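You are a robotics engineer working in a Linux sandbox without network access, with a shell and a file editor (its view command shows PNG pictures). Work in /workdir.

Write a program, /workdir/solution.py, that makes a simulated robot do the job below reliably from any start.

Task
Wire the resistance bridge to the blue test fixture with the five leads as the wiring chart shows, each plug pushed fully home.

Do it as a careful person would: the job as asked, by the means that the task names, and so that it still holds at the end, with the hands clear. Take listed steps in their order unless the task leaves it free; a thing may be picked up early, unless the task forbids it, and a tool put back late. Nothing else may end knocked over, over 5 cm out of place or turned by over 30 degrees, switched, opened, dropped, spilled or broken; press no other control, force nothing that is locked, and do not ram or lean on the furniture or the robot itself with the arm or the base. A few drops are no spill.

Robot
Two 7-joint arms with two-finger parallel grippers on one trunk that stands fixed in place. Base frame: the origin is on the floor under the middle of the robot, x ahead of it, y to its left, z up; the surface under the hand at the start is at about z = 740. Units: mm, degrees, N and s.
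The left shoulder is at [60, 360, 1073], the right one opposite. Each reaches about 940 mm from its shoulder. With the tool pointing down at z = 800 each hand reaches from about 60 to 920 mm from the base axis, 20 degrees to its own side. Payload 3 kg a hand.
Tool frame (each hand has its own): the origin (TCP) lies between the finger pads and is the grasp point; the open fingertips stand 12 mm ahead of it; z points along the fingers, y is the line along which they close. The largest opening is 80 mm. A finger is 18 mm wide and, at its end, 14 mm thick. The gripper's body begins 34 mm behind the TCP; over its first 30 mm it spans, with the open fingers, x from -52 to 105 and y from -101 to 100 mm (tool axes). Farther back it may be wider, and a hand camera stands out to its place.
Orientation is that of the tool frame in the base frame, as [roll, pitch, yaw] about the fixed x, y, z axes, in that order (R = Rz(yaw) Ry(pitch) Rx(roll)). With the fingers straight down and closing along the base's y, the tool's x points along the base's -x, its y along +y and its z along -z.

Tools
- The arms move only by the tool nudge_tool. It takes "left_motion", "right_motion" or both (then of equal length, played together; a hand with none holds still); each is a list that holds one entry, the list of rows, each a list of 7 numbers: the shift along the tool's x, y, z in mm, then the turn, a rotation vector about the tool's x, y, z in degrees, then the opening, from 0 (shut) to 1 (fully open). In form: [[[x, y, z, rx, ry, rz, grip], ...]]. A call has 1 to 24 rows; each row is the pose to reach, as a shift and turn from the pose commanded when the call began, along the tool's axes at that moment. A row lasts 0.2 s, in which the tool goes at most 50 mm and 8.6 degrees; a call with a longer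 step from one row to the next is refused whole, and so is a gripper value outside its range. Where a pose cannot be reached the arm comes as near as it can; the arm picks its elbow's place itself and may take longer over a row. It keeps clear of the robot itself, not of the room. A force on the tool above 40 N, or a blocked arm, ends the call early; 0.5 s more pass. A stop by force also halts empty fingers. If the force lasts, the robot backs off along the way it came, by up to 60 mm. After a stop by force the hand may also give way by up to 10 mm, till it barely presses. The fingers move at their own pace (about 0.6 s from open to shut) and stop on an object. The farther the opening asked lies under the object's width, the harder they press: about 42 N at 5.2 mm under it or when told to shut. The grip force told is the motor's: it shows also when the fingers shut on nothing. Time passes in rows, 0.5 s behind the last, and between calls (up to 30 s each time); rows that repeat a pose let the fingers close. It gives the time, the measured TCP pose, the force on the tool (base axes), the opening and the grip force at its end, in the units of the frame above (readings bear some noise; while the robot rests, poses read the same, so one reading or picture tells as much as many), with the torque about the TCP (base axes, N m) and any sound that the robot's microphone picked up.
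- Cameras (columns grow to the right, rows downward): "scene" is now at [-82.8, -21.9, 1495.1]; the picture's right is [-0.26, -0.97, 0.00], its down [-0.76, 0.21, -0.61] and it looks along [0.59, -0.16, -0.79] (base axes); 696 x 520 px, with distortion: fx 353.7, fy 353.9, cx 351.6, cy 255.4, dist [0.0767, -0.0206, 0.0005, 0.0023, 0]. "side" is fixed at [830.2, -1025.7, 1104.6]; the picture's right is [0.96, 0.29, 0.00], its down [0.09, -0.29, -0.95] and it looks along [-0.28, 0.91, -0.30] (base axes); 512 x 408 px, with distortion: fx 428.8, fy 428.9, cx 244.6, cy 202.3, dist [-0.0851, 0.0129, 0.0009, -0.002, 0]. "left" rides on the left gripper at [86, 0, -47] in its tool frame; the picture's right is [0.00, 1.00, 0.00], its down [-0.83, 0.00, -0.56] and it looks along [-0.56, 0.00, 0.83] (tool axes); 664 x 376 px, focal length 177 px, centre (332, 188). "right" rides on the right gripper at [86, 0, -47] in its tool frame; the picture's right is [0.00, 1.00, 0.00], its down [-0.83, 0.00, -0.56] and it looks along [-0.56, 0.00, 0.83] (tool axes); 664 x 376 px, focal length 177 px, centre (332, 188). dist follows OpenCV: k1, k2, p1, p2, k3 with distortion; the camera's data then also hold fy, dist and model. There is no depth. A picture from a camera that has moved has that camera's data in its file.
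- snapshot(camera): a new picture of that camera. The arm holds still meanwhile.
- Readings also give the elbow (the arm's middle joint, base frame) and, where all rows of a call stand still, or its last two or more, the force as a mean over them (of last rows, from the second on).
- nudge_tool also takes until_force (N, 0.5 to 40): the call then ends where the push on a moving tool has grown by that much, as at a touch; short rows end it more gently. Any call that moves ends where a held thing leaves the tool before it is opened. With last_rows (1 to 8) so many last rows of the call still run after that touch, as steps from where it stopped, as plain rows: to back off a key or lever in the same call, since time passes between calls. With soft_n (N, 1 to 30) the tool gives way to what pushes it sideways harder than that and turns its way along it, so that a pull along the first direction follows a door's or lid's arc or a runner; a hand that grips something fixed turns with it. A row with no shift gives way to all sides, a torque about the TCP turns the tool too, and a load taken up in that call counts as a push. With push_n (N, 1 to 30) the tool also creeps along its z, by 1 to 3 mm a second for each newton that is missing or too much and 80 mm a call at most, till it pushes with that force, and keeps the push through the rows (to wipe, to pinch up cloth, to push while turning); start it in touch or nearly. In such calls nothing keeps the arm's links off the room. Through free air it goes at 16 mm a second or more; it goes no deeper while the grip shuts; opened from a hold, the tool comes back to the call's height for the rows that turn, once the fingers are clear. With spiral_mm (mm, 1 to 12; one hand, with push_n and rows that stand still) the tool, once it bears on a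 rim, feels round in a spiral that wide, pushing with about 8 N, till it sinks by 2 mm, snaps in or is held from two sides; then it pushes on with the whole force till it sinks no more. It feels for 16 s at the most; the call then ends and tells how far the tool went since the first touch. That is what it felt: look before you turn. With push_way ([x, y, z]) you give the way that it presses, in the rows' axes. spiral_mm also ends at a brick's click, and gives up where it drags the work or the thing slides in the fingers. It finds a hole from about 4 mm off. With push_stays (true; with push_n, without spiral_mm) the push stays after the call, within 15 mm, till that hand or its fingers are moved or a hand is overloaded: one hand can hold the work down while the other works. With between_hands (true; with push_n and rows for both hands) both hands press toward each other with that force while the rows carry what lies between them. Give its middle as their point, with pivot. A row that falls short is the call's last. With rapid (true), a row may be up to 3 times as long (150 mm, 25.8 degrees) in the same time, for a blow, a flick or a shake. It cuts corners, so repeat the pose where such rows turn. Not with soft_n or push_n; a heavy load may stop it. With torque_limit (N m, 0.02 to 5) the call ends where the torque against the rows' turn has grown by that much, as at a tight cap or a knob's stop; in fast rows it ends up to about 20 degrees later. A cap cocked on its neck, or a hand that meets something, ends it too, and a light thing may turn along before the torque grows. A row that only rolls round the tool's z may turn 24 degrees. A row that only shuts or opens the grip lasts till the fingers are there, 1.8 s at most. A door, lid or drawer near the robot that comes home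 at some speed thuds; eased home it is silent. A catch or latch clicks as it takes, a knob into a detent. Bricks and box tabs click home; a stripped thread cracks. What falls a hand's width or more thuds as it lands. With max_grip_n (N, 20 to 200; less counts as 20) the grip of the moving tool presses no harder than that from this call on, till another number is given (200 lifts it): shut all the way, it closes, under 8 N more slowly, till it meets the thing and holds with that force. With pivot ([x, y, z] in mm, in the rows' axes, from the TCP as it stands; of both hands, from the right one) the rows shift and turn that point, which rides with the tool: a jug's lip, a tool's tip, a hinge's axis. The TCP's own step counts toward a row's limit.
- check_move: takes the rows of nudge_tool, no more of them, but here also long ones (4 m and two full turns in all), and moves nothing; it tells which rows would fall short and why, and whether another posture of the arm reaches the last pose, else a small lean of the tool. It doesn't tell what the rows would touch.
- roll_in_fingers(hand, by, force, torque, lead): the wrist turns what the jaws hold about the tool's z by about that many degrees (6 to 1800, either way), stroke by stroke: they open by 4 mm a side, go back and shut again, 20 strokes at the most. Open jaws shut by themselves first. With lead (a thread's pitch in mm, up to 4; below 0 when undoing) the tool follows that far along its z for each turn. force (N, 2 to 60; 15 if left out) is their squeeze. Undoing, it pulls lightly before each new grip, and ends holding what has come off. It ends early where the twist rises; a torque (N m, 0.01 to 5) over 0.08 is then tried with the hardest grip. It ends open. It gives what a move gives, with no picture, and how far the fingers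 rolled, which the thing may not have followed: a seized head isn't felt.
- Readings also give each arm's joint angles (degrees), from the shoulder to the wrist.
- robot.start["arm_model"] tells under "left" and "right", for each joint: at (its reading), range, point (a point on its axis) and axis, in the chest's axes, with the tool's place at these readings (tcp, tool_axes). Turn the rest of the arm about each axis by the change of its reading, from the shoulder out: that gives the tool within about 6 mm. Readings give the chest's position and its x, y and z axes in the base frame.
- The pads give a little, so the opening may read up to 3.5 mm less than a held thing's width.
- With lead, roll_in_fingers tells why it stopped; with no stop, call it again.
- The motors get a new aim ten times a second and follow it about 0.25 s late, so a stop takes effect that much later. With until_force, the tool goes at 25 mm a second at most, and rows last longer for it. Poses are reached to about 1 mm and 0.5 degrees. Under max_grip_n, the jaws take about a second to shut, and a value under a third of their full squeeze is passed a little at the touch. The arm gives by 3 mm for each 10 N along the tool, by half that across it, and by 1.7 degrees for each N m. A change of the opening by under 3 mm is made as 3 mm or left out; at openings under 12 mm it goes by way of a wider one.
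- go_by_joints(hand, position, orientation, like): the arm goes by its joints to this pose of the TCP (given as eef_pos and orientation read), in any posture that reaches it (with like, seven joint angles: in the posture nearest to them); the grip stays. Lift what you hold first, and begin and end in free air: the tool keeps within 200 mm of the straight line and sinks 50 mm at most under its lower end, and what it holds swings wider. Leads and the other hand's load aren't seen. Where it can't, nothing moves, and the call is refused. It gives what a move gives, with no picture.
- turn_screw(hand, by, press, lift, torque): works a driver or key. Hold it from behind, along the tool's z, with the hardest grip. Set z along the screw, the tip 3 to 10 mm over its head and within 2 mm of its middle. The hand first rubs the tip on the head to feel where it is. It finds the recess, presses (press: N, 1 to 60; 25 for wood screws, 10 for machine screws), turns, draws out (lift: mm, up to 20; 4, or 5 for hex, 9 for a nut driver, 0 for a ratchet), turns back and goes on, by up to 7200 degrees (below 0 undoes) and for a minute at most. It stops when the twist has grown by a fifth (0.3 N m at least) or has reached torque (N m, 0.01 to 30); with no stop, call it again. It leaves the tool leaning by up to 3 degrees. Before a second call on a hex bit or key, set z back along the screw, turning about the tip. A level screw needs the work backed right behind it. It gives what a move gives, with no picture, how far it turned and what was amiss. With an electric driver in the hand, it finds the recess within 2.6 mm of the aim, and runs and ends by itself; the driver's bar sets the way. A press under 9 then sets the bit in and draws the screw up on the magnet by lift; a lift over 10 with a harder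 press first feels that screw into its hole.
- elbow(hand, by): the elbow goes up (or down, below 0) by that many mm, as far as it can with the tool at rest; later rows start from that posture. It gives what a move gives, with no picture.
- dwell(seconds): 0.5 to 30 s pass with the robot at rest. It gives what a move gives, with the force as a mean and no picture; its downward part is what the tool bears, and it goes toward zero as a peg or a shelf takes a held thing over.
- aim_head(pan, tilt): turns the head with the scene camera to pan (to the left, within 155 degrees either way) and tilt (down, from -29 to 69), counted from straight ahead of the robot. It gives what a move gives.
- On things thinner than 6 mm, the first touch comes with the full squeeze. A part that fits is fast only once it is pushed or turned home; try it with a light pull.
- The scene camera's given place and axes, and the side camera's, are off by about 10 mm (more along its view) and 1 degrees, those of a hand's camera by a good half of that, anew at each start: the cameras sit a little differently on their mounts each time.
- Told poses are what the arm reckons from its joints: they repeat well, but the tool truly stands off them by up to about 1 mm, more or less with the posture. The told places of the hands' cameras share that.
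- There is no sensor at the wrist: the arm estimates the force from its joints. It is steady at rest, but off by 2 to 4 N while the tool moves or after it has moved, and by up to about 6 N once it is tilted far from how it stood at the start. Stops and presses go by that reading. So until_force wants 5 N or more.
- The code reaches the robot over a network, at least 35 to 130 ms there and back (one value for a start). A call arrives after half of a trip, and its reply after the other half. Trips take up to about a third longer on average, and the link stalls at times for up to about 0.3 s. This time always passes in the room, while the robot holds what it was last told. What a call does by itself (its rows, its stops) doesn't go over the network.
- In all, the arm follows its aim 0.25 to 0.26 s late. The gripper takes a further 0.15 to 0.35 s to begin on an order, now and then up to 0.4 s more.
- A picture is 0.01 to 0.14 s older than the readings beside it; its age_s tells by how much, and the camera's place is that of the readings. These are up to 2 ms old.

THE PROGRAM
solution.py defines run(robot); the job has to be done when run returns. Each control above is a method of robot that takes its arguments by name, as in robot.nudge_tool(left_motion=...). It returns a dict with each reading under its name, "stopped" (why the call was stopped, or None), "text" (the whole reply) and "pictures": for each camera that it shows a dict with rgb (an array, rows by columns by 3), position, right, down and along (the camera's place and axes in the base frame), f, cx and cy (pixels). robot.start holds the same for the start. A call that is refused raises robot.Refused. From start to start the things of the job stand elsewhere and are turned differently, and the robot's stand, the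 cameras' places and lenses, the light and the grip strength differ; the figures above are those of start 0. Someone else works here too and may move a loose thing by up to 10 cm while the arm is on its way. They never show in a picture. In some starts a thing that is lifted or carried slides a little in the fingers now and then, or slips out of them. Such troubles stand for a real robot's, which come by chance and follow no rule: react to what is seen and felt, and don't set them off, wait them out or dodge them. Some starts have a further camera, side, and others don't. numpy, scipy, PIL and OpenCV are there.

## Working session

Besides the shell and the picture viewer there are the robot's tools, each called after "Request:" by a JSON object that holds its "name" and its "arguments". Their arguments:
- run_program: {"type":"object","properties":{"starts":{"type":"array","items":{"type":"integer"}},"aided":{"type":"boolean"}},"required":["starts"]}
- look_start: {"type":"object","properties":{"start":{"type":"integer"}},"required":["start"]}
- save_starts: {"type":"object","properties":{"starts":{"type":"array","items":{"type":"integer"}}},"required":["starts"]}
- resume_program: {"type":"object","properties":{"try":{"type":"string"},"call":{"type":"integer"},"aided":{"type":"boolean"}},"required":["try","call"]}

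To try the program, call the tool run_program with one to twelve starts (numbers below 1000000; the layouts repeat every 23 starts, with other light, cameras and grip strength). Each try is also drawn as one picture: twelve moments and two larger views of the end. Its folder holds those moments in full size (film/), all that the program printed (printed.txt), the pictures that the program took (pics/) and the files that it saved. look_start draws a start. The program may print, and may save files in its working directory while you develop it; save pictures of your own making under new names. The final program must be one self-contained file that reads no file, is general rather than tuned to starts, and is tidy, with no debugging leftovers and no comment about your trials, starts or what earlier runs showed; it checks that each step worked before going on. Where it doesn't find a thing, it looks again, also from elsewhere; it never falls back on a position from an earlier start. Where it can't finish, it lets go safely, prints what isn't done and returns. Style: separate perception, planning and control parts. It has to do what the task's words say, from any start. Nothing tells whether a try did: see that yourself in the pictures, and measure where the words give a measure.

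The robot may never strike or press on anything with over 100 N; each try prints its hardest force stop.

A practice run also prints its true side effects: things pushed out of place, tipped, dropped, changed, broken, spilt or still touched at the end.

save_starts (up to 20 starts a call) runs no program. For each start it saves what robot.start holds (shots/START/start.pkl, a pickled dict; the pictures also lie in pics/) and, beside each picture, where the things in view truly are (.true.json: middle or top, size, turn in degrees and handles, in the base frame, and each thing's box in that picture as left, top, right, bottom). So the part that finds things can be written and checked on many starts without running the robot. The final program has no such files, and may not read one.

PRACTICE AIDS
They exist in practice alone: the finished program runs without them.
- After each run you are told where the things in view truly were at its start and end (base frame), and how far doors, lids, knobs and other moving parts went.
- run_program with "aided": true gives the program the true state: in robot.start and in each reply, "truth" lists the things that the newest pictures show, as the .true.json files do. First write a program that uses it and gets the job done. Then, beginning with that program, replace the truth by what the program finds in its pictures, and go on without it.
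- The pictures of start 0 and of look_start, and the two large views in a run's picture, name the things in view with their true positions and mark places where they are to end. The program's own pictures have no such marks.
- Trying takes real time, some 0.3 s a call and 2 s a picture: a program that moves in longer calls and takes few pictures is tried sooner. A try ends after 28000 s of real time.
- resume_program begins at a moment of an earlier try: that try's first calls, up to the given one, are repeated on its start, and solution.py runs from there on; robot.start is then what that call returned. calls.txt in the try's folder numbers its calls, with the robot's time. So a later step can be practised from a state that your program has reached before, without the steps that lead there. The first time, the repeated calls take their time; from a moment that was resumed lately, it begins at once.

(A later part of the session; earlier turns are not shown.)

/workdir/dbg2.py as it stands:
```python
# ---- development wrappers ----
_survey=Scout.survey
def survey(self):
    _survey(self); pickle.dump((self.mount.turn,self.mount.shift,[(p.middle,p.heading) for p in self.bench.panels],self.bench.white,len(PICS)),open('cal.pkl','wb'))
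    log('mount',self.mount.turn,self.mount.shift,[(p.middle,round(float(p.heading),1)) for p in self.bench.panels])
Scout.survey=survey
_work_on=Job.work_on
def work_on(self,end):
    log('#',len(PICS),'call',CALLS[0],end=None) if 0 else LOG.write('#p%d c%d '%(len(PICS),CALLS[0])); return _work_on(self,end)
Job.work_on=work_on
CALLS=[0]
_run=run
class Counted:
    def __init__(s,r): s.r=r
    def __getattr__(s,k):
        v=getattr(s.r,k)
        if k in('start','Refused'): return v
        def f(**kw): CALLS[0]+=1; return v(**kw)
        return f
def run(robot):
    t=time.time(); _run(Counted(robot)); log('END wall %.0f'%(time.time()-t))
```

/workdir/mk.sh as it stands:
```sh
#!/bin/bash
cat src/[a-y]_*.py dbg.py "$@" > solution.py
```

```bash
cd /workdir && cat src/b_sockets.py src/c_leads.py
```

```text
# =============================================================================
# Perception: pictures, sockets and the camera's mount
# =============================================================================

class Mount:
    """How the hand camera truly sits against its told place, in its own axes."""

    def __init__(self, turn=(0, 0, 0), shift=(0, 0, 0)):
        self.turn, self.shift = np.array(turn, float), np.array(shift, float)
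        self.rotation = turned(self.turn)


class View:
    """A picture with the place of its camera."""

    def __init__(self, picture, mount, opening=80.0):
        self.opening = opening
        self.rgb = np.asarray(picture["rgb"], np.float32)
        self.grey = self.rgb.mean(axis=2)
        self.focal = float(picture["f"])
        self.centre = np.array([picture["cx"], picture["cy"]], float) - 0.5
        self.told_position = np.array(picture["position"], float)
        axes = np.column_stack([picture["right"], picture["down"], picture["along"]])
        self.told_axes = Rotation.from_matrix(axes).as_matrix()
        self.set_mount(mount)

    def set_mount(self, mount):
        self.position = self.told_position + self.told_axes @ mount.shift
        self.axes = self.told_axes @ mount.rotation

    def project(self, points):
        seen = (np.asarray(points) - self.position) @ self.axes
        depth = np.where(seen[..., 2:] > 1.0, seen[..., 2:], 1e-3)
        return seen[..., :2] / depth * self.focal + self.centre

    def at_height(self, pixels, height):
        """Where the rays of these pixels meet a level plane; NaN if they don't."""
        flat = (np.asarray(pixels, float) - self.centre) / self.focal
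        rays = np.concatenate([flat, np.ones_like(flat[..., :1])], axis=-1) @ self.axes.T
        with np.errstate(divide="ignore", invalid="ignore"):
            reach = (height - self.position[2]) / rays[..., 2:]
        return self.position + np.where(reach > 0, reach, np.nan) * rays

    def sample(self, image, points):
        """The image's values at a 2-D array of places; NaN outside the picture."""
        pixels = np.clip(self.project(points), -1e4, 1e4).astype(np.float32)
        return cv2.remap(image, pixels[..., 0], pixels[..., 1], cv2.INTER_LINEAR,
                         borderMode=cv2.BORDER_CONSTANT, borderValue=(np.nan,) * 3)


def dark_spots(view):
    """Pixels at the middles of small, compact dark patches on a light ground."""
    grey = cv2.GaussianBlur(view.grey, (0, 0), 0.6)
    ground = cv2.morphologyEx(grey, cv2.MORPH_CLOSE, np.ones((25, 25), np.uint8))
    spots = []
    for level in (0.55, 0.65, 0.75):
        count, _, stats, middles = cv2.connectedComponentsWithStats((grey < level * ground).astype(np.uint8))
        for (_, _, width, height, area), middle in zip(stats[1:], middles[1:]):
            if 6 <= area <= 900 and area > 0.45 * width * height and max(width, height) < 3.5 * min(width, height):
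                if all(np.hypot(*(middle - other)) > 2 for other in spots):
                    spots.append(middle)
    return np.array(spots).reshape(-1, 2)


def socket_outline(view, panel, index):
    """The pixel at the middle of a socket's dark disc near its expected place, or None."""
    angles = np.linspace(0, 2 * np.pi, 32, endpoint=False)
    spokes = np.column_stack([np.cos(angles), np.sin(angles)])
    radii = np.arange(5.0, 11.6, 0.25)
    plane = np.array([panel.right, UP])
    steps = np.arange(-18.0, 18.1, 0.5)
    grid = np.stack(np.meshgrid(steps, steps), axis=-1)
    patch = view.sample(view.grey, panel.socket(index) + grid @ plane)
    if not np.isfinite(patch).all():
        return None
    inner = np.hypot(*grid[14:-14, 14:-14].transpose(2, 0, 1))
    template = np.clip(inner - SOCKET_RADIUS + 0.5, 0, 1).astype(np.float32)
    match = cv2.matchTemplate(patch, template, cv2.TM_CCOEFF_NORMED, mask=(inner <= 11).astype(np.float32))
    row, column = np.unravel_index(np.nanargmax(match), match.shape)
    middle = np.array([column - 14, row - 14]) * 0.5
    for _ in range(2):
        rays = view.sample(view.grey, panel.socket(index) + (middle + spokes[:, None] * radii[:, None]) @ plane)
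        dark, light = np.median(rays[:, :4]), np.median(rays[:, -6:])
        if not dark < 0.7 * light:
            return None
        edge = radii[0] - 0.125 + 0.25 * np.clip((light - rays) / (light - dark), 0, 1).sum(axis=1)
        clean = (np.abs(rays[:, -6:].mean(axis=1) - light) < 0.3 * (light - dark)) & (rays[:, 0] < (dark + light) / 2)
        if clean.sum() < 24:
            return None
        terms = np.column_stack([spokes, np.ones(len(spokes))])[clean]
        fit = np.linalg.lstsq(terms, edge[clean], rcond=None)[0]
        middle = middle + fit[:2]
    if abs(fit[2] - SOCKET_RADIUS) > 1.3 or np.std(terms @ fit - edge[clean]) > 0.6:
        return None
    return view.project(panel.socket(index) + middle @ plane)


def sight_sockets(view, panel):
    """The sockets of a panel that a picture shows plainly, as (index, pixel)."""
    if (panel.middle - view.position) @ panel.inward < 30:
        return []
    found = [(index, socket_outline(view, panel, index)) for index in range(5)]
    return [(index, pixel) for index, pixel in found if pixel is not None]


def find_panels(view, table):
    """All rows of five sockets in a picture."""
    places = view.at_height(dark_spots(view), table + SOCKET_HEIGHT)
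    places = places[np.linalg.norm(places - view.position, axis=1) < 800]
    if len(places) < 5:
        return []
    tree, rows = cKDTree(places), []
    for first, last in tree.query_pairs(4.5 * SOCKET_PITCH):
        span = places[last] - places[first]
        if np.linalg.norm(span) < 3.6 * SOCKET_PITCH:
            continue
        misses, members = tree.query(places[first] + np.outer(np.arange(5) / 4, span))
        if misses.max() > 4.0:
            continue
        panel = Panel(places[members].mean(axis=0), heading_of(span) + 90.0)
        if (panel.middle - view.position) @ panel.inward < 0:
            panel.heading = wrap(panel.heading + 180.0)
        rows.append((len(sight_sockets(view, panel)), -misses.sum(), panel))
    panels = []
    for plain, _, panel in sorted(rows, key=lambda row: row[:2], reverse=True):
        if plain >= 3 and all(np.linalg.norm(panel.middle - other.middle) > 150 for other in panels):
            panels.append(panel)
    return panels


def calibrate(views, panels, mount):
    """Fits the camera's mount and the panels to the sockets that several views show."""
    for view in views:
        view.set_mount(mount)
    sightings = [(view, number, index, pixel) for view in views for number, panel in enumerate(panels)
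                 for index, pixel in sight_sockets(view, panel)]

    def unpack(values):
        rows = values[7:].reshape(-1, 3)
        return (Mount(values[:3], values[3:6]),
                [Panel(np.array([x, y, values[6]]), heading) for x, y, heading in rows])

    def errors(values):
        trial, rows = unpack(values)
        for view in views:
            view.set_mount(trial)
        misses = [view.project(rows[number].socket(index)) - pixel for view, number, index, pixel in sightings]
        return np.concatenate(misses + [0.2 * values[:3], 0.04 * values[3:6]])

    guess = np.concatenate([mount.turn, mount.shift, [panels[0].middle[2]]]
                           + [[*panel.middle[:2], panel.heading] for panel in panels])
    fit = least_squares(errors, guess, loss="soft_l1", f_scale=0.5)
    return (*unpack(fit.x), errors(fit.x)[:-6].reshape(-1, 2))



def median_colour(view, places):
    return np.nanmedian(view.sample(view.rgb, places).reshape(-1, 3), axis=0)


def blueness(view, panel):
    """How blue the case is above a row of sockets."""
    red, _, blue = median_colour(view, panel.point(np.arange(-100.0, 100.0)[None, :, None], 10.0, 78.0))
    return (blue - red) / (blue + red)


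def mat_colour(view, frame):
    """The light's tint, from the grey mat in front of the panels."""
    colour = median_colour(view, frame.point(np.arange(-250.0, 250.0, 5.0)[None, :, None],
                                             np.arange(-200.0, -60.0, 5.0)[:, None, None], 0.0))
    return colour / colour.mean()

# =============================================================================
# Perception: leads and plugs
# =============================================================================

def ramp(values, low, high):
    return np.clip((values - low) / (high - low), 0.0, 1.0)


def colour_shares(rgb):
    """How much each pixel of a white-balanced image looks like each bright lead."""
    red, green, blue = np.moveaxis(rgb / (rgb.max(axis=-1, keepdims=True) + 6.0), -1, 0)
    return {"red": ramp(red - np.maximum(green, blue), 0.2, 0.45),
            "yellow": ramp(np.minimum(red, green) - blue, 0.24, 0.44),
            "green": ramp(green - np.maximum(red, blue), 0.08, 0.24),
            "blue": ramp(blue - red, 0.32, 0.5)}


def behind_hand(view, points):
    """Whether points are out of the picture or may be hidden by the fingers."""
    column, row = np.moveaxis(view.project(points) - view.centre, -1, 0)
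    reach = (view.opening / 2 + 14) * 1.8 + 20 + 1.1 * (row - 42)
    return (row > 140) | (row < -186) | (np.abs(column) > 330) | ((row > 42) & (np.abs(column) < reach))


class TopView:
    """A patch of the table seen from straight above, pieced together from views."""

    def __init__(self, views, bench, low, high, step):
        self.frame, self.low, self.step = bench.frame, np.array(low, float), step
        right, inward = np.meshgrid(*(np.arange(a, b, step) for a, b in zip(low, high)))
        self.places = self.frame.point(right[..., None], inward[..., None], PLUG_RADIUS - 1.0)
        nearest = np.full(right.shape, np.inf)
        self.shares = {name: np.zeros(right.shape, np.float32) for name in COLOURS + ("pin",)}
        for view in views:
            hidden = behind_hand(view, self.places)
            for block in bench.boxes() + bench.seated_plugs():
                hidden |= Block(block.frame, np.subtract(block.low, 2), np.add(block.high, 2)).hides(
                    view.position, self.places)
            distance = np.where(hidden, np.inf, np.linalg.norm(self.places - view.position, axis=-1))
            rgb = np.nan_to_num(view.sample(view.rgb, self.places)) / bench.white.astype(np.float32)
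            for name, share in self.classify(rgb, hidden).items():
                np.copyto(self.shares[name], share, where=distance < nearest, casting="unsafe")
            nearest = np.minimum(nearest, distance)
        self.seen = np.isfinite(nearest)

    def disc(self, width):
        size = 2 * int(width / self.step / 2) + 1
        return cv2.getStructuringElement(cv2.MORPH_ELLIPSE, (size, size))

    def classify(self, rgb, hidden):
        rgb = cv2.GaussianBlur(rgb, (0, 0), 0.6 / self.step) + 1.0
        shares = colour_shares(rgb)
        lightest, darkest = rgb.max(axis=-1), rgb.min(axis=-1)
        other = hidden | (sum(shares.values()) > 0.3)
        mat = np.where(other, np.median(lightest[~other]), lightest)
        ground = cv2.medianBlur(np.clip(mat, 1, 255).astype(np.uint8), 2 * int(25 / self.step) + 1)
        shares["black"] = np.clip(np.log(ground / lightest) / 0.35, -0.2, 2.0)
        shares["pin"] = np.clip(np.log(darkest / ground) / 0.5, -0.4, 1.5)
        return shares

    def pixels(self, points):
        return (self.frame.local(points)[..., :2] - self.low) / self.step

    def value(self, image, points):
        column, row = np.moveaxis(self.pixels(points), -1, 0)
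        return ndimage.map_coordinates(image, [row, column], order=1)

    def lead_mask(self, colour):
        """Where a lead of this colour shows.  Black must stand out from shadows."""
        share = self.shares[colour]
        if colour == "black":
            share = cv2.morphologyEx(share, cv2.MORPH_TOPHAT, self.disc(17))
        return cv2.morphologyEx((share > 0.6).astype(np.uint8), cv2.MORPH_OPEN, self.disc(2.5)) > 0


# What tells a plug from above.  Each cue is a strip that has to stand out against one or two
# others; a strip is (back, front, from, to) along and across the plug.
PLUG_CUES = (
    ("lead", (-16, 9, 3.5, 6), [(-16, 9, 8, 10)]),
    ("lead", (-16, 9, -6, -3.5), [(-16, 9, -10, -8)]),
    ("lead", (5, 9, -5, 5), [(12, 16, -5, 5)]),
    ("lead", (-16.5, -12, -6, 6), [(-29, -23, 5, 7), (-29, -23, -7, -5)]),
    ("lead", (-40, -22, -1, 1), [(-40, -26, 5, 7), (-40, -26, -7, -5)]),
    ("pin", (12.5, 26, -0.8, 0.8), [(12.5, 26, 3.5, 5.5), (12.5, 26, -5.5, -3.5)]),
)


def plug_scores(top, colour, middles, headings):
    """How much it looks as if a plug lay at each of these poses, from 0 to 1."""
    columns, rows = top.pixels(middles).T[:, :, None].astype(np.float32)
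    angles = np.radians(headings - heading_of(top.frame.right))[:, None].astype(np.float32)
    cos, sin = np.cos(angles) / top.step, np.sin(angles) / top.step

    def mean(image, strip):
        along, across = (grid.ravel().astype(np.float32) for grid in
                         np.meshgrid(np.linspace(*strip[:2], 5), np.linspace(*strip[2:], 4)))
        return cv2.remap(image, columns + along * cos - across * sin, rows + along * sin + across * cos,
                         cv2.INTER_LINEAR).mean(axis=1)

    logs = []
    for kind, strip, others in PLUG_CUES:
        image = top.shares[colour if kind == "lead" else kind]
        contrasts = [mean(image, strip) - mean(image, other) for other in others]
        contrast = (np.min(contrasts, axis=0) + np.mean(contrasts, axis=0)) / 2
        logs.append(np.log(0.04 + np.tanh(1.3 * np.maximum(contrast, 0))))
    return np.exp(np.mean(logs, axis=0))


def refine_plug(top, plug):
    """The best pose near that of the plug, with its score."""
    grid = np.array(list(itertools.product(range(-3, 4), repeat=3)), float)
    for size in (1.0, 0.4, 0.2):
        middles = plug.along(size * 1.5 * grid[:, :1]) + size * 0.7 * grid[:, 1:2] * direction(plug.heading + 90)
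        headings = plug.heading + size * 2.0 * grid[:, 2]
        scores = plug_scores(top, plug.colour, middles, headings)
        best = np.argmax(scores)
        plug = Plug(plug.colour, middles[best], wrap(headings[best]), float(scores[best]))
    return plug


def find_plugs(top, colour, count):
    """The best few matches for a loose plug of this colour, best first."""
    stride = max(1, round(2.0 / top.step))
    body = cv2.GaussianBlur(top.shares[colour], (0, 0), 4.0 / top.step)[::stride, ::stride]
    seeds = top.places[::stride, ::stride][body > (0.3 if colour == "black" else 0.6)][:30000] + UP
    if len(seeds) == 0:
        return []
    headings = np.arange(0.0, 360.0, 10.0)
    scores = np.array([plug_scores(top, colour, seeds, np.full(len(seeds), heading)) for heading in headings])
    best, plugs = scores.max(axis=0), []
    while len(plugs) < count + 3 and best.max() > 0.1:
        peak = np.argmax(best)
        plugs.append(refine_plug(top, Plug(colour, seeds[peak], headings[np.argmax(scores[:, peak])])))
        best[np.linalg.norm(seeds - seeds[peak], axis=1) < 25] = 0
    return sorted(plugs, key=lambda plug: -plug.score)[:count]


def trace_cable(top, plug, length=420.0, stride=10.0):
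    """Points along the cable, from the plug's end on."""
    share = cv2.GaussianBlur(top.lead_mask(plug.colour).astype(np.float32), (0, 0), 1.5 / top.step)
    bends = np.arange(-24.0, 24.1, 3.0)
    paths = plug.along(PLUG_END)[None, None]
    headings, scores = np.array([plug.heading + 180.0]), np.zeros(1)
    for _ in range(int(length / stride)):
        turns = (headings[:, None] + bends).ravel()
        parents = np.repeat(np.arange(len(paths)), len(bends))
        steps = stride * np.column_stack([np.cos(np.radians(turns)), np.sin(np.radians(turns)), 0 * turns])
        probes = paths[parents, -1][:, None] + steps[:, None] * np.array([0.33, 0.67, 1.0])[:, None]
        gains = scores[parents] + top.value(share, probes).mean(axis=1) - np.tile((bends / 35) ** 2, len(paths))
        order = np.argsort(-gains)
        cells = np.round(np.column_stack([probes[order, -1, :2] / 1.5, turns[order] / 8]))
        keep = order[np.sort(np.unique(cells, axis=0, return_index=True)[1])[:120]]
        paths = np.concatenate([paths[parents[keep]], probes[keep, -1:]], axis=1)
        headings, scores = turns[keep], gains[keep]
    return paths[0]



def cable_end(top, other):
    """Follows a cable from its other plug to where it is last seen, and gives the way back from there."""
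    path = trace_cable(top, other, 480.0)
    shown = top.value(cv2.dilate(top.lead_mask(other.colour).astype(np.float32), top.disc(5)), path) > 0.5
    runs = np.nonzero(np.convolve(shown, np.ones(3), "valid") == 3)[0]
    return path[:runs[-1] + 3][::-1] if len(runs) else None


def lead_clutter(top, colour):
    """Where leads of other colours lie: 1 for a cable and 4 for a plug."""
    bright = {name: top.lead_mask(name).astype(np.uint8) for name in COLOURS[:4]}
    masks = dict(bright, black=(top.lead_mask("black") & (cv2.dilate(sum(bright.values()), top.disc(18)) == 0)))
    masks = [mask.astype(np.uint8) for name, mask in masks.items() if name != colour]
    return np.max([mask + 3 * cv2.morphologyEx(mask, cv2.MORPH_OPEN, top.disc(9)) for mask in masks],
                  axis=0).astype(np.float32)


def bright_colour(rgb):
    """The bright colour that most of these white-balanced pixels have, or None."""
    shares = {name: share.mean() for name, share in colour_shares(np.nan_to_num(rgb)).items()}
    return max(shares, key=shares.get) if max(shares.values()) > 0.45 else None


def seated_colour(view, bench, box, index):
    """The colour of the plug in a socket, or None, from a picture of the panel from in front and above."""
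    panel, right = bench.panels[box], (index - 2) * SOCKET_PITCH
    body = view.sample(view.rgb, panel.point(right + np.arange(-3.0, 3.1)[None, :, None],
                                             np.arange(-26.0, -14.0)[:, None, None], SOCKET_HEIGHT))
    paper = median_colour(view, panel.point(np.arange(-100.0, 100.0)[None, :, None], 0.0, 48.0))
    return bright_colour(body / bench.white) or ("black" if np.median(body) < 0.5 * paper.mean() else None)


def held_colour(view, bench, hand):
    """The colour of the plug between the fingers, from a picture taken in this pose of the hand."""
    steps = np.arange(-2.0, 2.1, 0.5)
    places = (hand.position - 7.5 * UP - 8 * direction(hand.heading)
              + steps[None, :, None] * hand.axes[:, 1] + steps[:, None, None] * UP)
    return bright_colour(view.sample(view.rgb, places) / bench.white) or "black"


def likeliest_ends(top, plugs, count):
    """Of several matches for a plug, those that look best and have a long cable behind them."""
    def merit(plug):
        mask = cv2.dilate(top.lead_mask(plug.colour).astype(np.float32), top.disc(3))
        return plug.score + 0.3 * top.value(mask, trace_cable(top, plug, 150.0)).mean()
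    return sorted(plugs, key=merit, reverse=True)[:count]
```

```bash
cd /workdir && cat src/d_print.py tl.py mont.py lib.py; ./mk.sh dbg2.py
```

```text
# =============================================================================
# Perception: the print on the panels, and the wiring chart
# =============================================================================

def blur_within(image, mask, sigma):
    weight = cv2.GaussianBlur(mask.astype(np.float32), (0, 0), sigma)
    return cv2.GaussianBlur(np.where(mask, image, 0).astype(np.float32), (0, 0), sigma) / (weight + 1e-4)


def ink_of(grey, size):
    """How much darker than the paper around it each pixel is."""
    grey = cv2.GaussianBlur(np.nan_to_num(grey), (0, 0), 1.0) + 1.0
    return 1.0 - grey / cv2.morphologyEx(grey, cv2.MORPH_CLOSE, np.ones((size, size), np.uint8))


def lettering(ink):
    """The word in a patch of ink, brought to a standard size for comparison."""
    weights = ramp(ink, 0.35 * ink.max(), 0.6 * ink.max() + 1e-6) + 1e-9
    grids = []
    for axis, count in ((1, 20), (0, 48)):
        profile = weights.sum(axis=axis)
        first, last = np.interp([0.02, 0.98], np.cumsum(profile) / profile.sum(), np.arange(len(profile)) + 0.5)
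        margin = (last - first) / count * 3
        grids.append(np.linspace(first - margin, last + margin, count))
    word = cv2.GaussianBlur(ndimage.map_coordinates(ink, np.meshgrid(*grids, indexing="ij"), order=1), (0, 0), 0.8)
    return (word - word.mean()).ravel() / (word.std() * np.sqrt(word.size) + 1e-6)


class Face:
    """The print on a panel: the sockets' labels, and a pattern to find the panel again by."""

    HALF_WIDTH = 108.0

    def __init__(self, view, panel, label_heights):
        self.pattern = self.strip(view, panel, 0.0)
        rights, heights = np.arange(-20.5, 20.6, 0.25), np.arange(*label_heights[::-1], -0.25)
        self.labels = [lettering(ink_of(view.sample(view.grey, panel.point(
            (index - 2) * SOCKET_PITCH + rights[None, :, None], 0.0, heights[:, None, None])), 31))
            for index in range(5)]

    def strip(self, view, panel, margin):
        """The fine detail of a panel's print, seen square on at 1 mm a pixel."""
        rights = np.arange(-self.HALF_WIDTH - margin, self.HALF_WIDTH + margin + 0.5)
        places = panel.point(rights[None, :, None], 0.0, np.arange(27.0, 67.0)[:, None, None])
        rgb = np.nan_to_num(view.sample(view.rgb, places)) + 1.0
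        plain = ~behind_hand(view, places) & (rgb.min(axis=-1) > 0.55 * rgb.max(axis=-1))
        grey = rgb.mean(axis=-1)
        detail = blur_within(grey, plain, 1.0) / (blur_within(grey, plain, 5.0) + 1.0) - 1.0
        return np.where(plain, np.clip(detail, -0.3, 0.3), 0.0).astype(np.float32)

    def match(self, view, panel, margin):
        """The panel shifted along its row to where the pattern fits best, after the score."""
        strip = self.strip(view, panel, margin)
        energy = np.convolve((strip ** 2).sum(axis=0), np.ones(self.pattern.shape[1]), "valid")
        own = (self.pattern ** 2).sum()
        scores = cv2.matchTemplate(strip, self.pattern, cv2.TM_CCORR)[0] / np.sqrt((energy + 0.1 * own) * own)
        peak = int(np.argmax(scores[1:-1])) + 1
        before, top, after = scores[peak - 1:peak + 2]
        shift = peak - margin + np.clip((before - after) / (2 * (before - 2 * top + after) - 1e-9), -1, 1)
        return float(top), Panel(panel.middle + shift * panel.right, panel.heading)

    def locate(self, view, panel, reach):
        """The score and pose of the best match within about that many mm of the panel's known pose."""
        step, count, margin = min(reach / 2, 7.0), max(2, int(reach / 7)), reach
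        while step > 0.5:
            trials = [Panel(panel.middle + depth * step * panel.inward, panel.heading + twist * step * 0.7)
                      for depth in range(-count, count + 1) for twist in range(-min(count, 6), min(count, 6) + 1)]
            score, panel = max((self.match(view, trial, margin) for trial in trials), key=lambda pair: pair[0])
            step, count, margin = step / 2, 1, 8
        return score, panel


def chart_bars(rgb, colour):
    """The ends of each possible bar of this colour on light paper; its thin middle may not show."""
    labels, _ = ndimage.label(colour_shares(rgb)[colour] > 0.2)
    paper, pieces, bars = rgb.min(axis=-1), [], []
    for label, (rows, columns) in enumerate(ndimage.find_objects(labels), 1):
        around = paper[max(rows.start - 6, 0):rows.stop + 6, max(columns.start - 6, 0):columns.stop + 6]
        if (labels[rows, columns] == label).sum() > 30 and np.median(around) > 0.75 * np.percentile(paper, 80):
            pieces.append(np.argwhere(labels == label))
    for pair in itertools.combinations_with_replacement(pieces, 2):
        rows, columns = np.concatenate(pair).T
        if max(45, 2.5 * np.ptp(rows)) < np.ptp(columns) < 150:
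            ends = np.array([columns.min() - 0.5, columns.max() + 0.5])
            bars.append(np.column_stack([ends, np.polyval(np.polyfit(columns, rows, 1), ends)]))
    return bars[:5]


def chart_frame(rgb):
    """The chart's colours from the top down, and the map from (share of a bar, row) to pixels."""
    bright, fits = COLOURS[:4], []
    for bars in itertools.product(*(chart_bars(rgb, colour) for colour in bright)):
        order = np.argsort([bar[:, 1].mean() for bar in bars])
        pixels = np.concatenate([bars[k] for k in order])
        for black in range(5):
            places = np.array([[end, row] for row in range(5) if row != black for end in (0, 1)], float)
            frame = cv2.findHomography(places, pixels)[0]
            if frame is None:
                continue
            error = np.abs(cv2.perspectiveTransform(places[None], frame)[0] - pixels).max()
            column, row = cv2.perspectiveTransform(np.array([[[0.1, black], [0.9, black]]]), frame)[0].T
            shade = ndimage.map_coordinates(rgb.max(axis=-1), [row, column], order=1, cval=255).max()
            names = [bright[k] for k in order]
            if error < 2.5:
                fits.append((shade + 20 * error, names[:black] + ["black"] + names[black:], frame))
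    return min(fits, key=lambda fit: fit[0])[1:] if fits else (None, None)


def read_chart(view, bench, faces):
    """For each colour its socket on the bridge and on the fixture; None if that isn't plain."""
    upright = cv2.GaussianBlur(view.rgb[::-1, ::-1] / bench.white.astype(np.float32), (0, 0), 0.6)
    colours, frame = chart_frame(upright)
    if colours is None:
        return None
    sockets = []
    for face, shares in zip(faces, (np.linspace(-0.76, -0.04, 180), np.linspace(1.06, 1.44, 110))):
        words = []
        for row in range(5):
            places = np.stack(np.meshgrid(shares, np.linspace(row - 0.48, row + 0.48, 60)), axis=-1)
            pixels = cv2.perspectiveTransform(places, frame).astype(np.float32)
            words.append(lettering(ink_of(cv2.remap(upright.mean(axis=-1), pixels, None, cv2.INTER_CUBIC), 51)))
        likeness = np.array(words) @ np.array(face.labels).T
        ranked = sorted(itertools.permutations(range(5)), key=lambda order: -likeness[range(5), order].sum())
        best, second = likeness[range(5), ranked[0]], likeness[range(5), ranked[1]]
        if best.min() < 0.7 or best.sum() - second.sum() < 0.1:
            return None
        sockets.append(ranked[0])
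    return dict(zip(colours, zip(*sockets)))
from lib import *
from views import *
from mont import mont
import pickle,sys,time
np.set_printoptions(precision=1,suppress=True,linewidth=200)
cal=pickle.load(open('cal.pkl','rb'))
def setup(n):
    S=views(n); m=Mount(*cal[n][:2]); P=[Panel(*p) for p in cal[n][2]]; b=Bench(P[0],P)
    v=View(S['over']['pic'],m)
    G=P[0].point(np.arange(-150,400,5.)[None,:,None],np.arange(-250,-60,5.)[:,None,None],0)
    mat=np.nanmedian(v.sample(v.rgb,G).reshape(-1,3),axis=0); b.white=mat/mat.mean()
    return S,m,b
BGR=dict(red=(0,0,255),yellow=(0,220,255),green=(0,200,0),blue=(255,80,0),black=(160,160,160),pin=(255,255,255))
def draw(top,plugs=(),paths=()):
    im=sum(top.lead_mask(c)[...,None]*np.array(BGR[c])*.8 for c in COLOURS)+(~top.seen)[...,None]*np.array([50,0,50])
    im=np.clip(im,0,255).astype(np.uint8)
    for p in plugs:
        a,b=top.pixels(p.along(-17.5)),top.pixels(p.along(28.5)); cv2.line(im,tuple(np.round(a).astype(int)),tuple(np.round(b).astype(int)),(255,0,255),1)
    for p in paths:
        for q in top.pixels(p): cv2.circle(im,tuple(np.round(q).astype(int)),1,(255,255,255),-1)
    return im[::-1].copy()
import glob
def pics(run):
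    out=[]
    with open(run+'/pics.pkl','rb') as f:
        while True:
            try: p=pickle.load(f)
            except EOFError: return out
            p['pic']['rgb']=cv2.imdecode(p['pic']['rgb'],cv2.IMREAD_UNCHANGED); out.append(p)
def setup2(run):
    t,s,P,w,k=pickle.load(open(run+'/cal.pkl','rb'))[:5]; m=Mount(t,s); P=[Panel(*p) for p in P]; b=Bench(P[0],P,w)
    R=pics(run); V=[View(p['pic'],m,p['opening']) for p in R]
    return R,V,b,k
def upright(v): return cv2.cvtColor(v.rgb[::-1,::-1].astype(np.uint8),cv2.COLOR_RGB2BGR)
import sys,cv2,numpy as np
def mont(files,out,cols=2,scale=1.0,crop=None,label=True):
    ims=[]
    for f in files:
        i=cv2.imread(f) if isinstance(f,str) else f
        if crop: i=i[crop[1]:crop[3],crop[0]:crop[2]]
        i=cv2.resize(i,None,fx=scale,fy=scale,interpolation=cv2.INTER_CUBIC if scale>1 else cv2.INTER_AREA)
        if label and isinstance(f,str): cv2.putText(i,f.split('/')[-1][:-4],(4,14),0,.45,(0,255,255),1)
        ims.append(i)
    H=max(i.shape[0] for i in ims);W=max(i.shape[1] for i in ims)
    rows=(len(ims)+cols-1)//cols
    o=np.zeros((rows*H,cols*W,3),np.uint8)
    for k,i in enumerate(ims): o[k//cols*H:k//cols*H+i.shape[0],k%cols*W:k%cols*W+i.shape[1]]=i
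    cv2.imwrite(out,o)
if __name__=='__main__':
    mont(sys.argv[4:],sys.argv[1],int(sys.argv[2]),float(sys.argv[3]))
import glob
def log(*a): pass
for _f in sorted(glob.glob('/workdir/src/[a-y]_*.py')): exec(compile(open(_f).read(),_f,'exec'))
```

Request:
{"name": "run_program", "arguments": {"starts": [47,50,53], "aided": true}}

```text
start 47: the program ran to its end; ended at 651 s after 700 calls; force stops 0; side effects: none; picture: runs/012_start47/film.png
truly, at the start (base frame, mm): blue test lead middle [568.0, -229.0, 742.0]; blue banana plug middle [402.0, -34.0, 746.0], turned 41.0 degrees; blue banana plug middle [735.0, -424.0, 746.0], turned 41.0 degrees; red test lead middle [606.0, -206.0, 742.0]; red banana plug middle [435.0, -15.0, 746.0], turned 42.0 degrees; red banana plug middle [777.0, -397.0, 746.0], turned 42.0 degrees; black test lead middle [632.0, -170.0, 742.0]; black banana plug middle [451.0, 12.0, 746.0], turned 45.0 degrees; black banana plug middle [812.0, -352.0, 746.0], turned 45.0 degrees; yellow test lead middle [624.0, -107.0, 742.0]; yellow banana plug middle [437.0, 69.0, 746.0], turned 47.0 degrees; yellow banana plug middle [811.0, -283.0, 746.0], turned 47.0 degrees; green test lead middle [702.0, -132.0, 742.0]; green banana plug middle [510.0, 38.0, 746.0], turned 49.0 degrees; green banana plug middle [894.0, -302.0, 746.0], turned 49.0 degrees; resistance bridge middle [679.0, 82.0, 792.0], turned -45.0 degrees
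truly, at the end (base frame, mm): blue test lead middle [560.0, -207.0, 750.0]; blue banana plug middle [647.0, -10.0, 780.0], turned -44.0 degrees; blue banana plug middle [683.0, -371.0, 747.0], turned 69.0 degrees; red test lead middle [598.0, -219.0, 742.0]; red banana plug middle [398.0, -60.0, 747.0], turned 60.0 degrees; red banana plug middle [779.0, -400.0, 747.0], turned 41.0 degrees; black test lead middle [588.0, -188.0, 751.0]; black banana plug middle [678.0, -39.0, 780.0], turned -45.0 degrees; black banana plug middle [742.0, -288.0, 747.0], turned 78.0 degrees; yellow test lead middle [569.0, -124.0, 754.0]; yellow banana plug middle [588.0, 49.0, 780.0], turned -44.0 degrees; yellow banana plug middle [755.0, -253.0, 747.0], turned 69.0 degrees; green test lead middle [679.0, -148.0, 742.0]; green banana plug middle [460.0, -15.0, 747.0], turned 54.0 degrees; green banana plug middle [888.0, -295.0, 747.0], turned 48.0 degrees; resistance bridge middle [679.0, 82.0, 792.0], turned -44.0 degrees
f the bridge: the place is out of reach
the yellow lead to socket 2 of the bridge: the place is out of reach
the yellow lead to socket 1 of the fixture: the place is out of reach
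the yellow lead to socket 1 of the fixture: the place is out of reach
the red lead to socket 1 of the bridge: the place is out of reach
the red lead to socket 1 of the bridge: the place is out of reach
the red lead to socket 1 of the bridge: the place is out of reach
the red lead to socket 1 of the bridge: the place is out of reach
the red lead to socket 1 of the bridge: the place is out of reach
the red lead to socket 1 of the bridge: the place is out of reach
the red lead to socket 1 of the bridge: the place is out of reach
the red lead to socket 1 of the bridge: the place is out of reach
the yellow lead to socket 1 of the fixture: the place is out of reach
the yellow lead to socket 1 of the fixture: the lead is caught, or has slipped
the yellow lead to socket 1 of the fixture: the place is out of reach
the yellow lead to socket 1 of the fixture: the place is out of reach
the red lead to socket 2 of the fixture: the place is out of reach
the yellow lead to socket 1 of the fixture: the place is out of reach
the yellow lead to socket 1 of the fixture: the place is out of reach
the yellow lead to socket 1 of the fixture: the place is out of reach
the red lead to socket 2 of the fixture: the place is out of reach
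the red lead to socket 2 of the fixture: the place is out of reach
the red lead to socket 2 of the fixture: the place is out of reach
the red lead to socket 2 of the fixture: the place is out of reach
the red lead to socket 2 of the fixture: the place is out of reach
the red lead to socket 2 of the fixture: the place is out of reach
the red lead to socket 2 of the fixture: the place is out of reach
the red lead to socket 2 of the fixture: the place is out of reach
the red lead to socket 2 of the fixture: the place is out of reach
the blue lead to socket 3 of the fixture: the place is out of reach
the blue lead to socket 3 of the fixture: the place is out of reach
Not done: row 1 steps farther than a row can; nothing moved
Not done: the green lead to socket 3 of the bridge
Not done: the red lead to socket 1 of the bridge
Not done: the yellow lead to socket 1 of the fixture
Not done: the red lead to socket 2 of the fixture
Not done: the blue lead to socket 3 of the fixture
Not done: the black lead to socket 4 of the fixture
Not done: the green lead to socket 5 of the fixture

start 50: the program ran to its end; ended at 534 s after 625 calls; force stops 0; side effects: none; picture: runs/012_start50/film.png
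truly, at the start (base frame, mm): blue test lead middle [498.0, -159.0, 742.0]; blue banana plug middle [313.0, 18.0, 746.0], turned 46.0 degrees; blue banana plug middle [684.0, -336.0, 746.0], turned 46.0 degrees; red test lead middle [528.0, -144.0, 742.0]; red banana plug middle [343.0, 35.0, 746.0], turned 46.0 degrees; red banana plug middle [712.0, -321.0, 746.0], turned 46.0 degrees; black test lead middle [529.0, -76.0, 742.0]; black banana plug middle [341.0, 98.0, 746.0], turned 47.0 degrees; black banana plug middle [718.0, -250.0, 746.0], turned 47.0 degrees; yellow test lead middle [594.0, -70.0, 742.0]; yellow banana plug middle [415.0, 113.0, 746.0], turned 44.0 degrees; yellow banana plug middle [774.0, -254.0, 746.0], turned 44.0 degrees; green test lead middle [633.0, -62.0, 742.0]; green banana plug middle [454.0, 122.0, 746.0], turned 44.0 degrees; green banana plug middle [811.0, -246.0, 746.0], turned 44.0 degrees; resistance bridge middle [608.0, 153.0, 792.0], turned -45.0 degrees
truly, at the end (base frame, mm): blue test lead middle [491.0, -132.0, 751.0]; blue banana plug middle [576.0, 61.0, 780.0], turned -45.0 degrees; blue banana plug middle [620.0, -290.0, 747.0], turned 71.0 degrees; red test lead middle [500.0, -75.0, 749.0]; red banana plug middle [487.0, 150.0, 780.0], turned -45.0 degrees; red banana plug middle [652.0, -268.0, 746.0], turned 55.0 degrees; black test lead middle [498.0, -110.0, 751.0]; black banana plug middle [605.0, 31.0, 780.0], turned -45.0 degrees; black banana plug middle [638.0, -201.0, 747.0], turned 90.0 degrees; yellow test lead middle [590.0, -75.0, 742.0]; yellow banana plug middle [383.0, 71.0, 746.0], turned 66.0 degrees; yellow banana plug middle [774.0, -254.0, 747.0], turned 44.0 degrees; green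 test lead middle [633.0, -62.0, 742.0]; green banana plug middle [454.0, 122.0, 746.0], turned 44.0 degrees; green banana plug middle [811.0, -246.0, 746.0], turned 44.0 degrees; test fixture middle [787.0, -35.0, 785.0], turned -53.0 degrees
the green lead to socket 3 of the bridge: the place is out of reach
the green lead to socket 3 of the bridge: the place is out of reach
the green lead to socket 3 of the bridge: the place is out of reach
the green lead to socket 3 of the bridge: the place is out of reach
the green lead to socket 3 of the bridge: the place is out of reach
the green lead to socket 3 of the bridge: the place is out of reach
the yellow lead to socket 2 of the bridge: the place is out of reach
the yellow lead to socket 2 of the bridge: the place is out of reach
the yellow lead to socket 2 of the bridge: the place is out of reach
the yellow lead to socket 2 of the bridge: the place is out of reach
the red lead to socket 1 of the bridge: the place is out of reach
the red lead to socket 1 of the bridge: the place is out of reach
the red lead to socket 1 of the bridge: the place is out of reach
the yellow lead to socket 2 of the bridge: the place is out of reach
the yellow lead to socket 2 of the bridge: the place is out of reach
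the red lead to socket 1 of the bridge: the place is out of reach
the red lead to socket 1 of the bridge: the place is out of reach
the red lead to socket 1 of the bridge: the place is out of reach
the red lead to socket 1 of the bridge: the place is out of reach
the yellow lead to socket 1 of the fixture: the place is out of reach
the yellow lead to socket 1 of the fixture: the place is out of reach
the yellow lead to socket 1 of the fixture: the place is out of reach
the yellow lead to socket 1 of the fixture: the place is out of reach
the yellow lead to socket 1 of the fixture: the place is out of reach
the yellow lead to socket 1 of the fixture: the place is out of reach
the yellow lead to socket 1 of the fixture: the place is out of reach
the yellow lead to socket 1 of the fixture: the place is out of reach
the yellow lead to socket 1 of the fixture: the place is out of reach
the yellow lead to socket 1 of the fixture: the place is out of reach
the red lead to socket 2 of the fixture: no single plug is between the fingers
Not done: row 1 steps farther than a row can; nothing moved
Not done: the green lead to socket 3 of the bridge
Not done: the yellow lead to socket 2 of the bridge
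Not done: the yellow lead to socket 1 of the fixture
Not done: the red lead to socket 2 of the fixture
Not done: the blue lead to socket 3 of the fixture
Not done: the black lead to socket 4 of the fixture
Not done: the green lead to socket 5 of the fixture

start 53: the program ran to its end; ended at 551 s after 483 calls; force stops 0; side effects: blue test lead bridge plug on the floor; picture: runs/012_start53/film.png
truly, at the start (base frame, mm): blue test lead middle [516.0, -267.0, 742.0]; blue banana plug middle [339.0, -81.0, 746.0], turned 44.0 degrees; blue banana plug middle [692.0, -454.0, 746.0], turned 44.0 degrees; red test lead middle [586.0, -228.0, 743.0]; red banana plug middle [389.0, -65.0, 746.0], turned 51.0 degrees; red banana plug middle [786.0, -387.0, 746.0], turned 49.0 degrees; black test lead middle [511.0, -151.0, 742.0]; black banana plug middle [327.0, 24.0, 746.0], turned 46.0 degrees; black banana plug middle [643.0, -361.0, 746.0], turned 14.0 degrees; yellow test lead middle [567.0, -136.0, 742.0]; yellow banana plug middle [377.0, 37.0, 746.0], turned 48.0 degrees; yellow banana plug middle [757.0, -308.0, 746.0], turned 48.0 degrees; green test lead middle [614.0, -98.0, 742.0]; green banana plug middle [430.0, 80.0, 746.0], turned 46.0 degrees; green banana plug middle [797.0, -277.0, 746.0], turned 46.0 degrees; resistance bridge middle [608.0, 82.0, 792.0], turned -45.0 degrees
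truly, at the end (base frame, mm): blue test lead middle [258.0, -33.0, 12.0]; blue banana plug middle [275.0, -277.0, 7.0], turned -165.0 degrees; blue banana plug middle [170.0, 77.0, 52.0], turned -52.0 degrees; red test lead middle [495.0, -139.0, 755.0]; red banana plug middle [490.0, 83.0, 780.0], turned -45.0 degrees; red banana plug middle [660.0, -309.0, 747.0], turned 61.0 degrees; black test lead middle [505.0, -167.0, 754.0]; black banana plug middle [609.0, -36.0, 780.0], turned -46.0 degrees; black banana plug middle [630.0, -317.0, 747.0], turned 47.0 degrees; yellow test lead middle [492.0, -116.0, 752.0]; yellow banana plug middle [520.0, 54.0, 780.0], turned -45.0 degrees; yellow banana plug middle [671.0, -254.0, 747.0], turned 62.0 degrees; green test lead middle [541.0, -151.0, 752.0]; green banana plug middle [549.0, 23.0, 780.0], turned -45.0 degrees; green banana plug middle [742.0, -224.0, 747.0], turned 90.0 degrees; resistance bridge middle [611.0, 85.0, 792.0], turned -45.0 degrees
the blue lead to socket 4 of the bridge: the plug didn't go home
the yellow lead to socket 2 of the bridge: the place is out of reach
the yellow lead to socket 2 of the bridge: the place is out of reach
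the yellow lead to socket 2 of the bridge: the place is out of reach
the yellow lead to socket 2 of the bridge: the place is out of reach
the yellow lead to socket 2 of the bridge: the place is out of reach
the yellow lead to socket 2 of the bridge: the place is out of reach
the yellow lead to socket 2 of the bridge: the place is out of reach
the yellow lead to socket 2 of the bridge: the plug didn't go home
the yellow lead to socket 1 of the fixture: the place is out of reach
the red lead to socket 1 of the bridge: the place is out of reach
the red lead to socket 1 of the bridge: the place is out of reach
the red lead to socket 1 of the bridge: the place is out of reach
the red lead to socket 2 of the fixture: the fingers shut on nothing
the yellow lead to socket 1 of the fixture: the lead is caught, or has slipped
the yellow lead to socket 1 of the fixture: the place is out of reach
Not done: row 1 steps farther than a row can; nothing moved
Not done: the blue lead to socket 4 of the bridge
Not done: the yellow lead to socket 1 of the fixture
Not done: the red lead to socket 2 of the fixture
Not done: the blue lead to socket 3 of the fixture
Not done: the black lead to socket 4 of the fixture
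Not done: the green lead to socket 5 of the fixture
```

```bash
cd /workdir && head -c 5000 runs/012_start47/log.txt; echo; tail -5 runs/012_start47/log.txt; echo; head -c 1500 runs/012_start47/calls.txt; ls runs/012_start47
```

```text
mount [-0.2 -0.1 -0.4] [ -4.8  -0.3 -10.8] [(array([626.7,  27.8, 781.7]), 45.0), (array([ 803.3, -151.7,  781.7]), 42.4)]
#p12 c25 the black lead to socket 5 of the bridge t=32
   plug (array([-113.8, -135.4]), 135, '0.82')
   shift 3.7 beh -20 hd 135 lean 0 op 16 [-133.8 -135.6] (array([-151.7, -129.9]), 114)
    down [ 1.  -0.1 -0.8] [-1.8 -0.3  2.1] None
    took 2.7 [-0.4 -0.3 -0.7]
#p17 c47 the black lead to socket 5 of the bridge t=70
   insert 0.0 beh 10 hd 110 lean 26 op 25 [-125.3 -142.5] None
    down [0.2 0.3 1.2] [-1.8  1.6  0.7] stopped in row 10 (right hand): the force on the tool changed by as much as was asked; the commanded pose now lies on the row's line, as far along as the tool got
    took 11.6 [0.2 0.4 1.3]
    follow 0 0.74 [-0.1 -0. ] 0.0
    enter 0.0 -3.7 [ 0.3 -0.8  0.5] 11.6 False
    spiral 8.1 [-0.9  0.9 -0.4] stopped in row 4 (right hand): it sank and bears again, or is held from two sides; the commanded pose is now the measured one False
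      push 8.2 5.5 False
      push 8.2 9.6 False
      push 8.7 14.1 False
      push 8.8 15.1 False
      push 9.3 19.7 False
      push 9.5 22.6 False
      push 10.5 24.5 False
      push 13.3 20.6 False
      push 14.9 20.4 True
#p20 c72 the blue lead to socket 4 of the bridge t=109
   insert 0.0 beh 10 hd 130 lean 26 op 25 [-106.2 -203.5] None
    down [-0.4  0.2 -1.2] [-1.1  0.5  3.2] None
    took 11.6 [-0.2 -0.  -1. ]
    follow 0 0.83 [ 1. -1.] 0.0
    enter 0.0 10.1 [1.7 3.1 0.2] 11.6 False
      push 10.0 -0.6 False
      push 10.0 3.8 False
      push 11.9 4.8 False
      push 12.7 5.2 False
      push 13.6 8.6 False
      push 14.0 11.1 False
      push 14.4 13.6 False
      push 15.2 17.3 False
      push 18.0 16.2 True
#p22 c98 the green lead to socket 3 of the bridge t=148
   plug (array([-92.2, -76. ]), 136, '0.78')
   shift 5.0 beh -20 hd 136 lean -46 op 16 [-112.2  -76.3] (array([-104. , -143.3]), 153)
   MISHAP the place is out of reach
#p27 c114 the green lead to socket 3 of the bridge t=159
   plug (array([-92.3, -76.3]), 136, '0.77')
   rake 5.3 beh 10 hd 45 lean 26 op 14 [-82.3 -62.5] (array([ -82.3, -135. ]), 45)
    down [-0.8 -0.  -0.9] [ 0.1 -0.5  1.7] stopped in row 10 (right hand): the force on the tool changed by as much as was asked; the commanded pose now lies on the row's line, as far along as the tool got
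    raked [ 0.  -0.4 -0.4] [1.5 0.1 0.5] None
#p32 c132 the green lead to socket 3 of the bridge t=180
   plug (array([ -88.2, -148.3]), 142, '0.86')
   shift 6.2 beh 98 hd 152 lean 0 op 16 [   8.  -129.5] (array([  24.8, -168.6]), 164)
   MISHAP the place is out of reach
#p37 c148 the green lead to socket 3 of the bridge t=193
   plug (array([ -88.6, -148.4]), 142, '0.86')
   shift 6.7 beh 38 hd -37 lean 0 op 16 [ -50.4 -143.4] (array([ -28. , -197.2]), -14)
   MISHAP the place is out of reach
#p42 c164 the green lead to socket 3 of the bridge t=205
   plug (array([ -87.6, -147.6]), 143, '0.82')
   shift 6.9 beh 38 hd 138 lean 0 op 16 [ -49.4 -142.6] (array([ -28. , -197.2]), 166)
   MISHAP the place is out of reach
#p47 c180 the green lead to socket 3 of the bridge t=218
   plug (array([ -89.1, -147.7]), 140, '0.73')
   shift 7.0 beh 98 hd 151 lean 20 op 16 [   7.6 -131.1] (array([  25.2, -169.3]), 163)
   MISHAP the place is out of reach
#p52 c196 the green lead to socket 3 of the bridge t=230
   plug (array([ -88.5, -147.9]), 140, '0.63')
   shift 7.1 beh 98 hd -28 lean 0 op 16 [   8.2 -131.8] (array([  25.3, -169.6]), -16)
   MISHAP the place is out of reach
#p57 c212 the green lead to socket 3 of the bridge t=244
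   plug (array([ -88.4, -147. ]), 141, '0.69')
   shift 6.9 beh 98 hd 152 lean -25 op 16 [   8.4 -131.2] (array([  25.4, -169.7]), 163)
   MISHAP the place is out of reach
#p62 c228 the green lead to socket 3 of the bridge t=256
   plug (array([ -89.4, -146.8]), 140, '0.63')
   shift 7.0 beh 118 hd 147 lean 0 op 16 [  26.9 -127. ] (array([  36.5, -163.1]), 162)
   MISHAP the place is out of reach
#p67 c244 the green lead to socket 3 of the bridge t=268
   plug (array([ -91.4, -147.1]), 142, '0.55')
   shift 7.1 beh 118 hd 146 lean -25 op 16 [  24.6 -127.3] (array([  36. , -162.1]), 162)
   MISHAP the place is out of reach
#p72 c260 the green lead to socket 3 of the bridge t=280
   plug (array([ -91.2, -147.3]), 142, '0.52')
   shift 7.6 beh 98 hd -29 lean 20 op 16 [   5.7 -132.8] (array([  17.8, -170.4]), -16)
   MISHAP the place is out of reach
#p77 c276 the yellow lead to socket 2 of the bridge t=295
   insert 0.0 beh 10 hd 120 lean 26 op 25 [-150.8 -148. ] None
   MISHAP the place is out of reach
#p78 c284 the yellow lead to socket 2 of the bridge t=304
   insert 0.4 beh 10 hd 110 lean 26 op 28 [-151.6 -148.3] None
   MISHAP the place is out of reach
#p79 c292 the yellow lead to socket 2 of the bridge t=311
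   insert 0.4 beh 10 hd 129 lean 26 op 28 [-154.3 -147.6] None
   MISHAP the place is out of reach
#p80 c300 the yellow lead to socket 2 of the bridge t=318
   insert 1.1 beh 10 hd 99
   MISHAP the place is out of reach
#p175 c687 the blue lead to socket 3 of the fixture t=640
   plug None
   shift 5.7 beh 78 hd -86 lean 0 op 16 [  73.8 -243.4] (array([ 183.3, -174. ]), -85)
END wall 741

1 4.4 s nudge_tool
2 6.0 s nudge_tool
3 6.1 s snapshot
4 7.9 s nudge_tool
5 8.0 s snapshot
6 9.9 s nudge_tool
7 9.9 s snapshot
8 12.2 s nudge_tool
9 12.2 s snapshot
10 14.6 s nudge_tool
11 14.6 s snapshot
12 16.9 s nudge_tool
13 16.9 s snapshot
14 18.9 s nudge_tool
15 19.0 s snapshot
16 21.9 s nudge_tool
17 21.9 s snapshot
18 25.9 s nudge_tool
19 26.0 s snapshot
20 27.8 s nudge_tool
21 27.9 s snapshot
22 29.7 s nudge_tool
23 29.8 s snapshot
24 31.6 s nudge_tool
25 31.7 s snapshot
26 36.8 s nudge_tool
27 36.9 s snapshot
28 37.9 s nudge_tool
29 37.9 s snapshot
30 39.8 s nudge_tool
31 39.8 s snapshot
32 41.6 s nudge_tool
33 41.7 s snapshot
34 43.6 s nudge_tool
35 43.6 s snapshot
36 50.1 s nudge_tool
37 50.9 s nudge_tool
38 51.7 s nudge_tool
39 52.5 s nudge_tool
40 55.1 s nudge_tool
41 56.5 s nudge_tool
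42 60.0 s nudge_tool
43 63.5 s nudge_tool
44 65.3 s nudge_tool
45 66.7 s nudge_tool
46 68.0 s nudge_tool
47 70.0 s nudge_tool
48 71.4 s nudge_tool
49 71.5 s snapshot
50 73.2 s nudge_tool
51 73.2 s snapshot
52 76.3 s nudge_tool
53 77.1 s nudge_tool
54 79.7 s nudge_tool
55 80.9 s nudge_tool
56 86.3 s nudge_tool
57 86.4 s snapshot
58 88.3 s nudge_tool
59 90.3 s nudge_tool
60 95.4 s nudge_tool
61 96.4 s nudge_tool
62 97.3 s nudge_tool
63 98.3 s nudge_tool
64 99.3 s nudge_tool
65 100.3 s nudge_tool
66 101.3 s nudge_tool
67 102.3 s nudge_tool
68 103.3 s nudge_tool
69 104.3 s nudge_tool
70 105.3 s nudge_tool
71 107.1 s nudge_tool
72 108.7 s nudge_tool
73 112.1 s nudge_tool
74 112.2 s snacal.pkl
calls.txt
film
film.png
log.txt
pics
pics.pkl
printed.txt
solution.py
```

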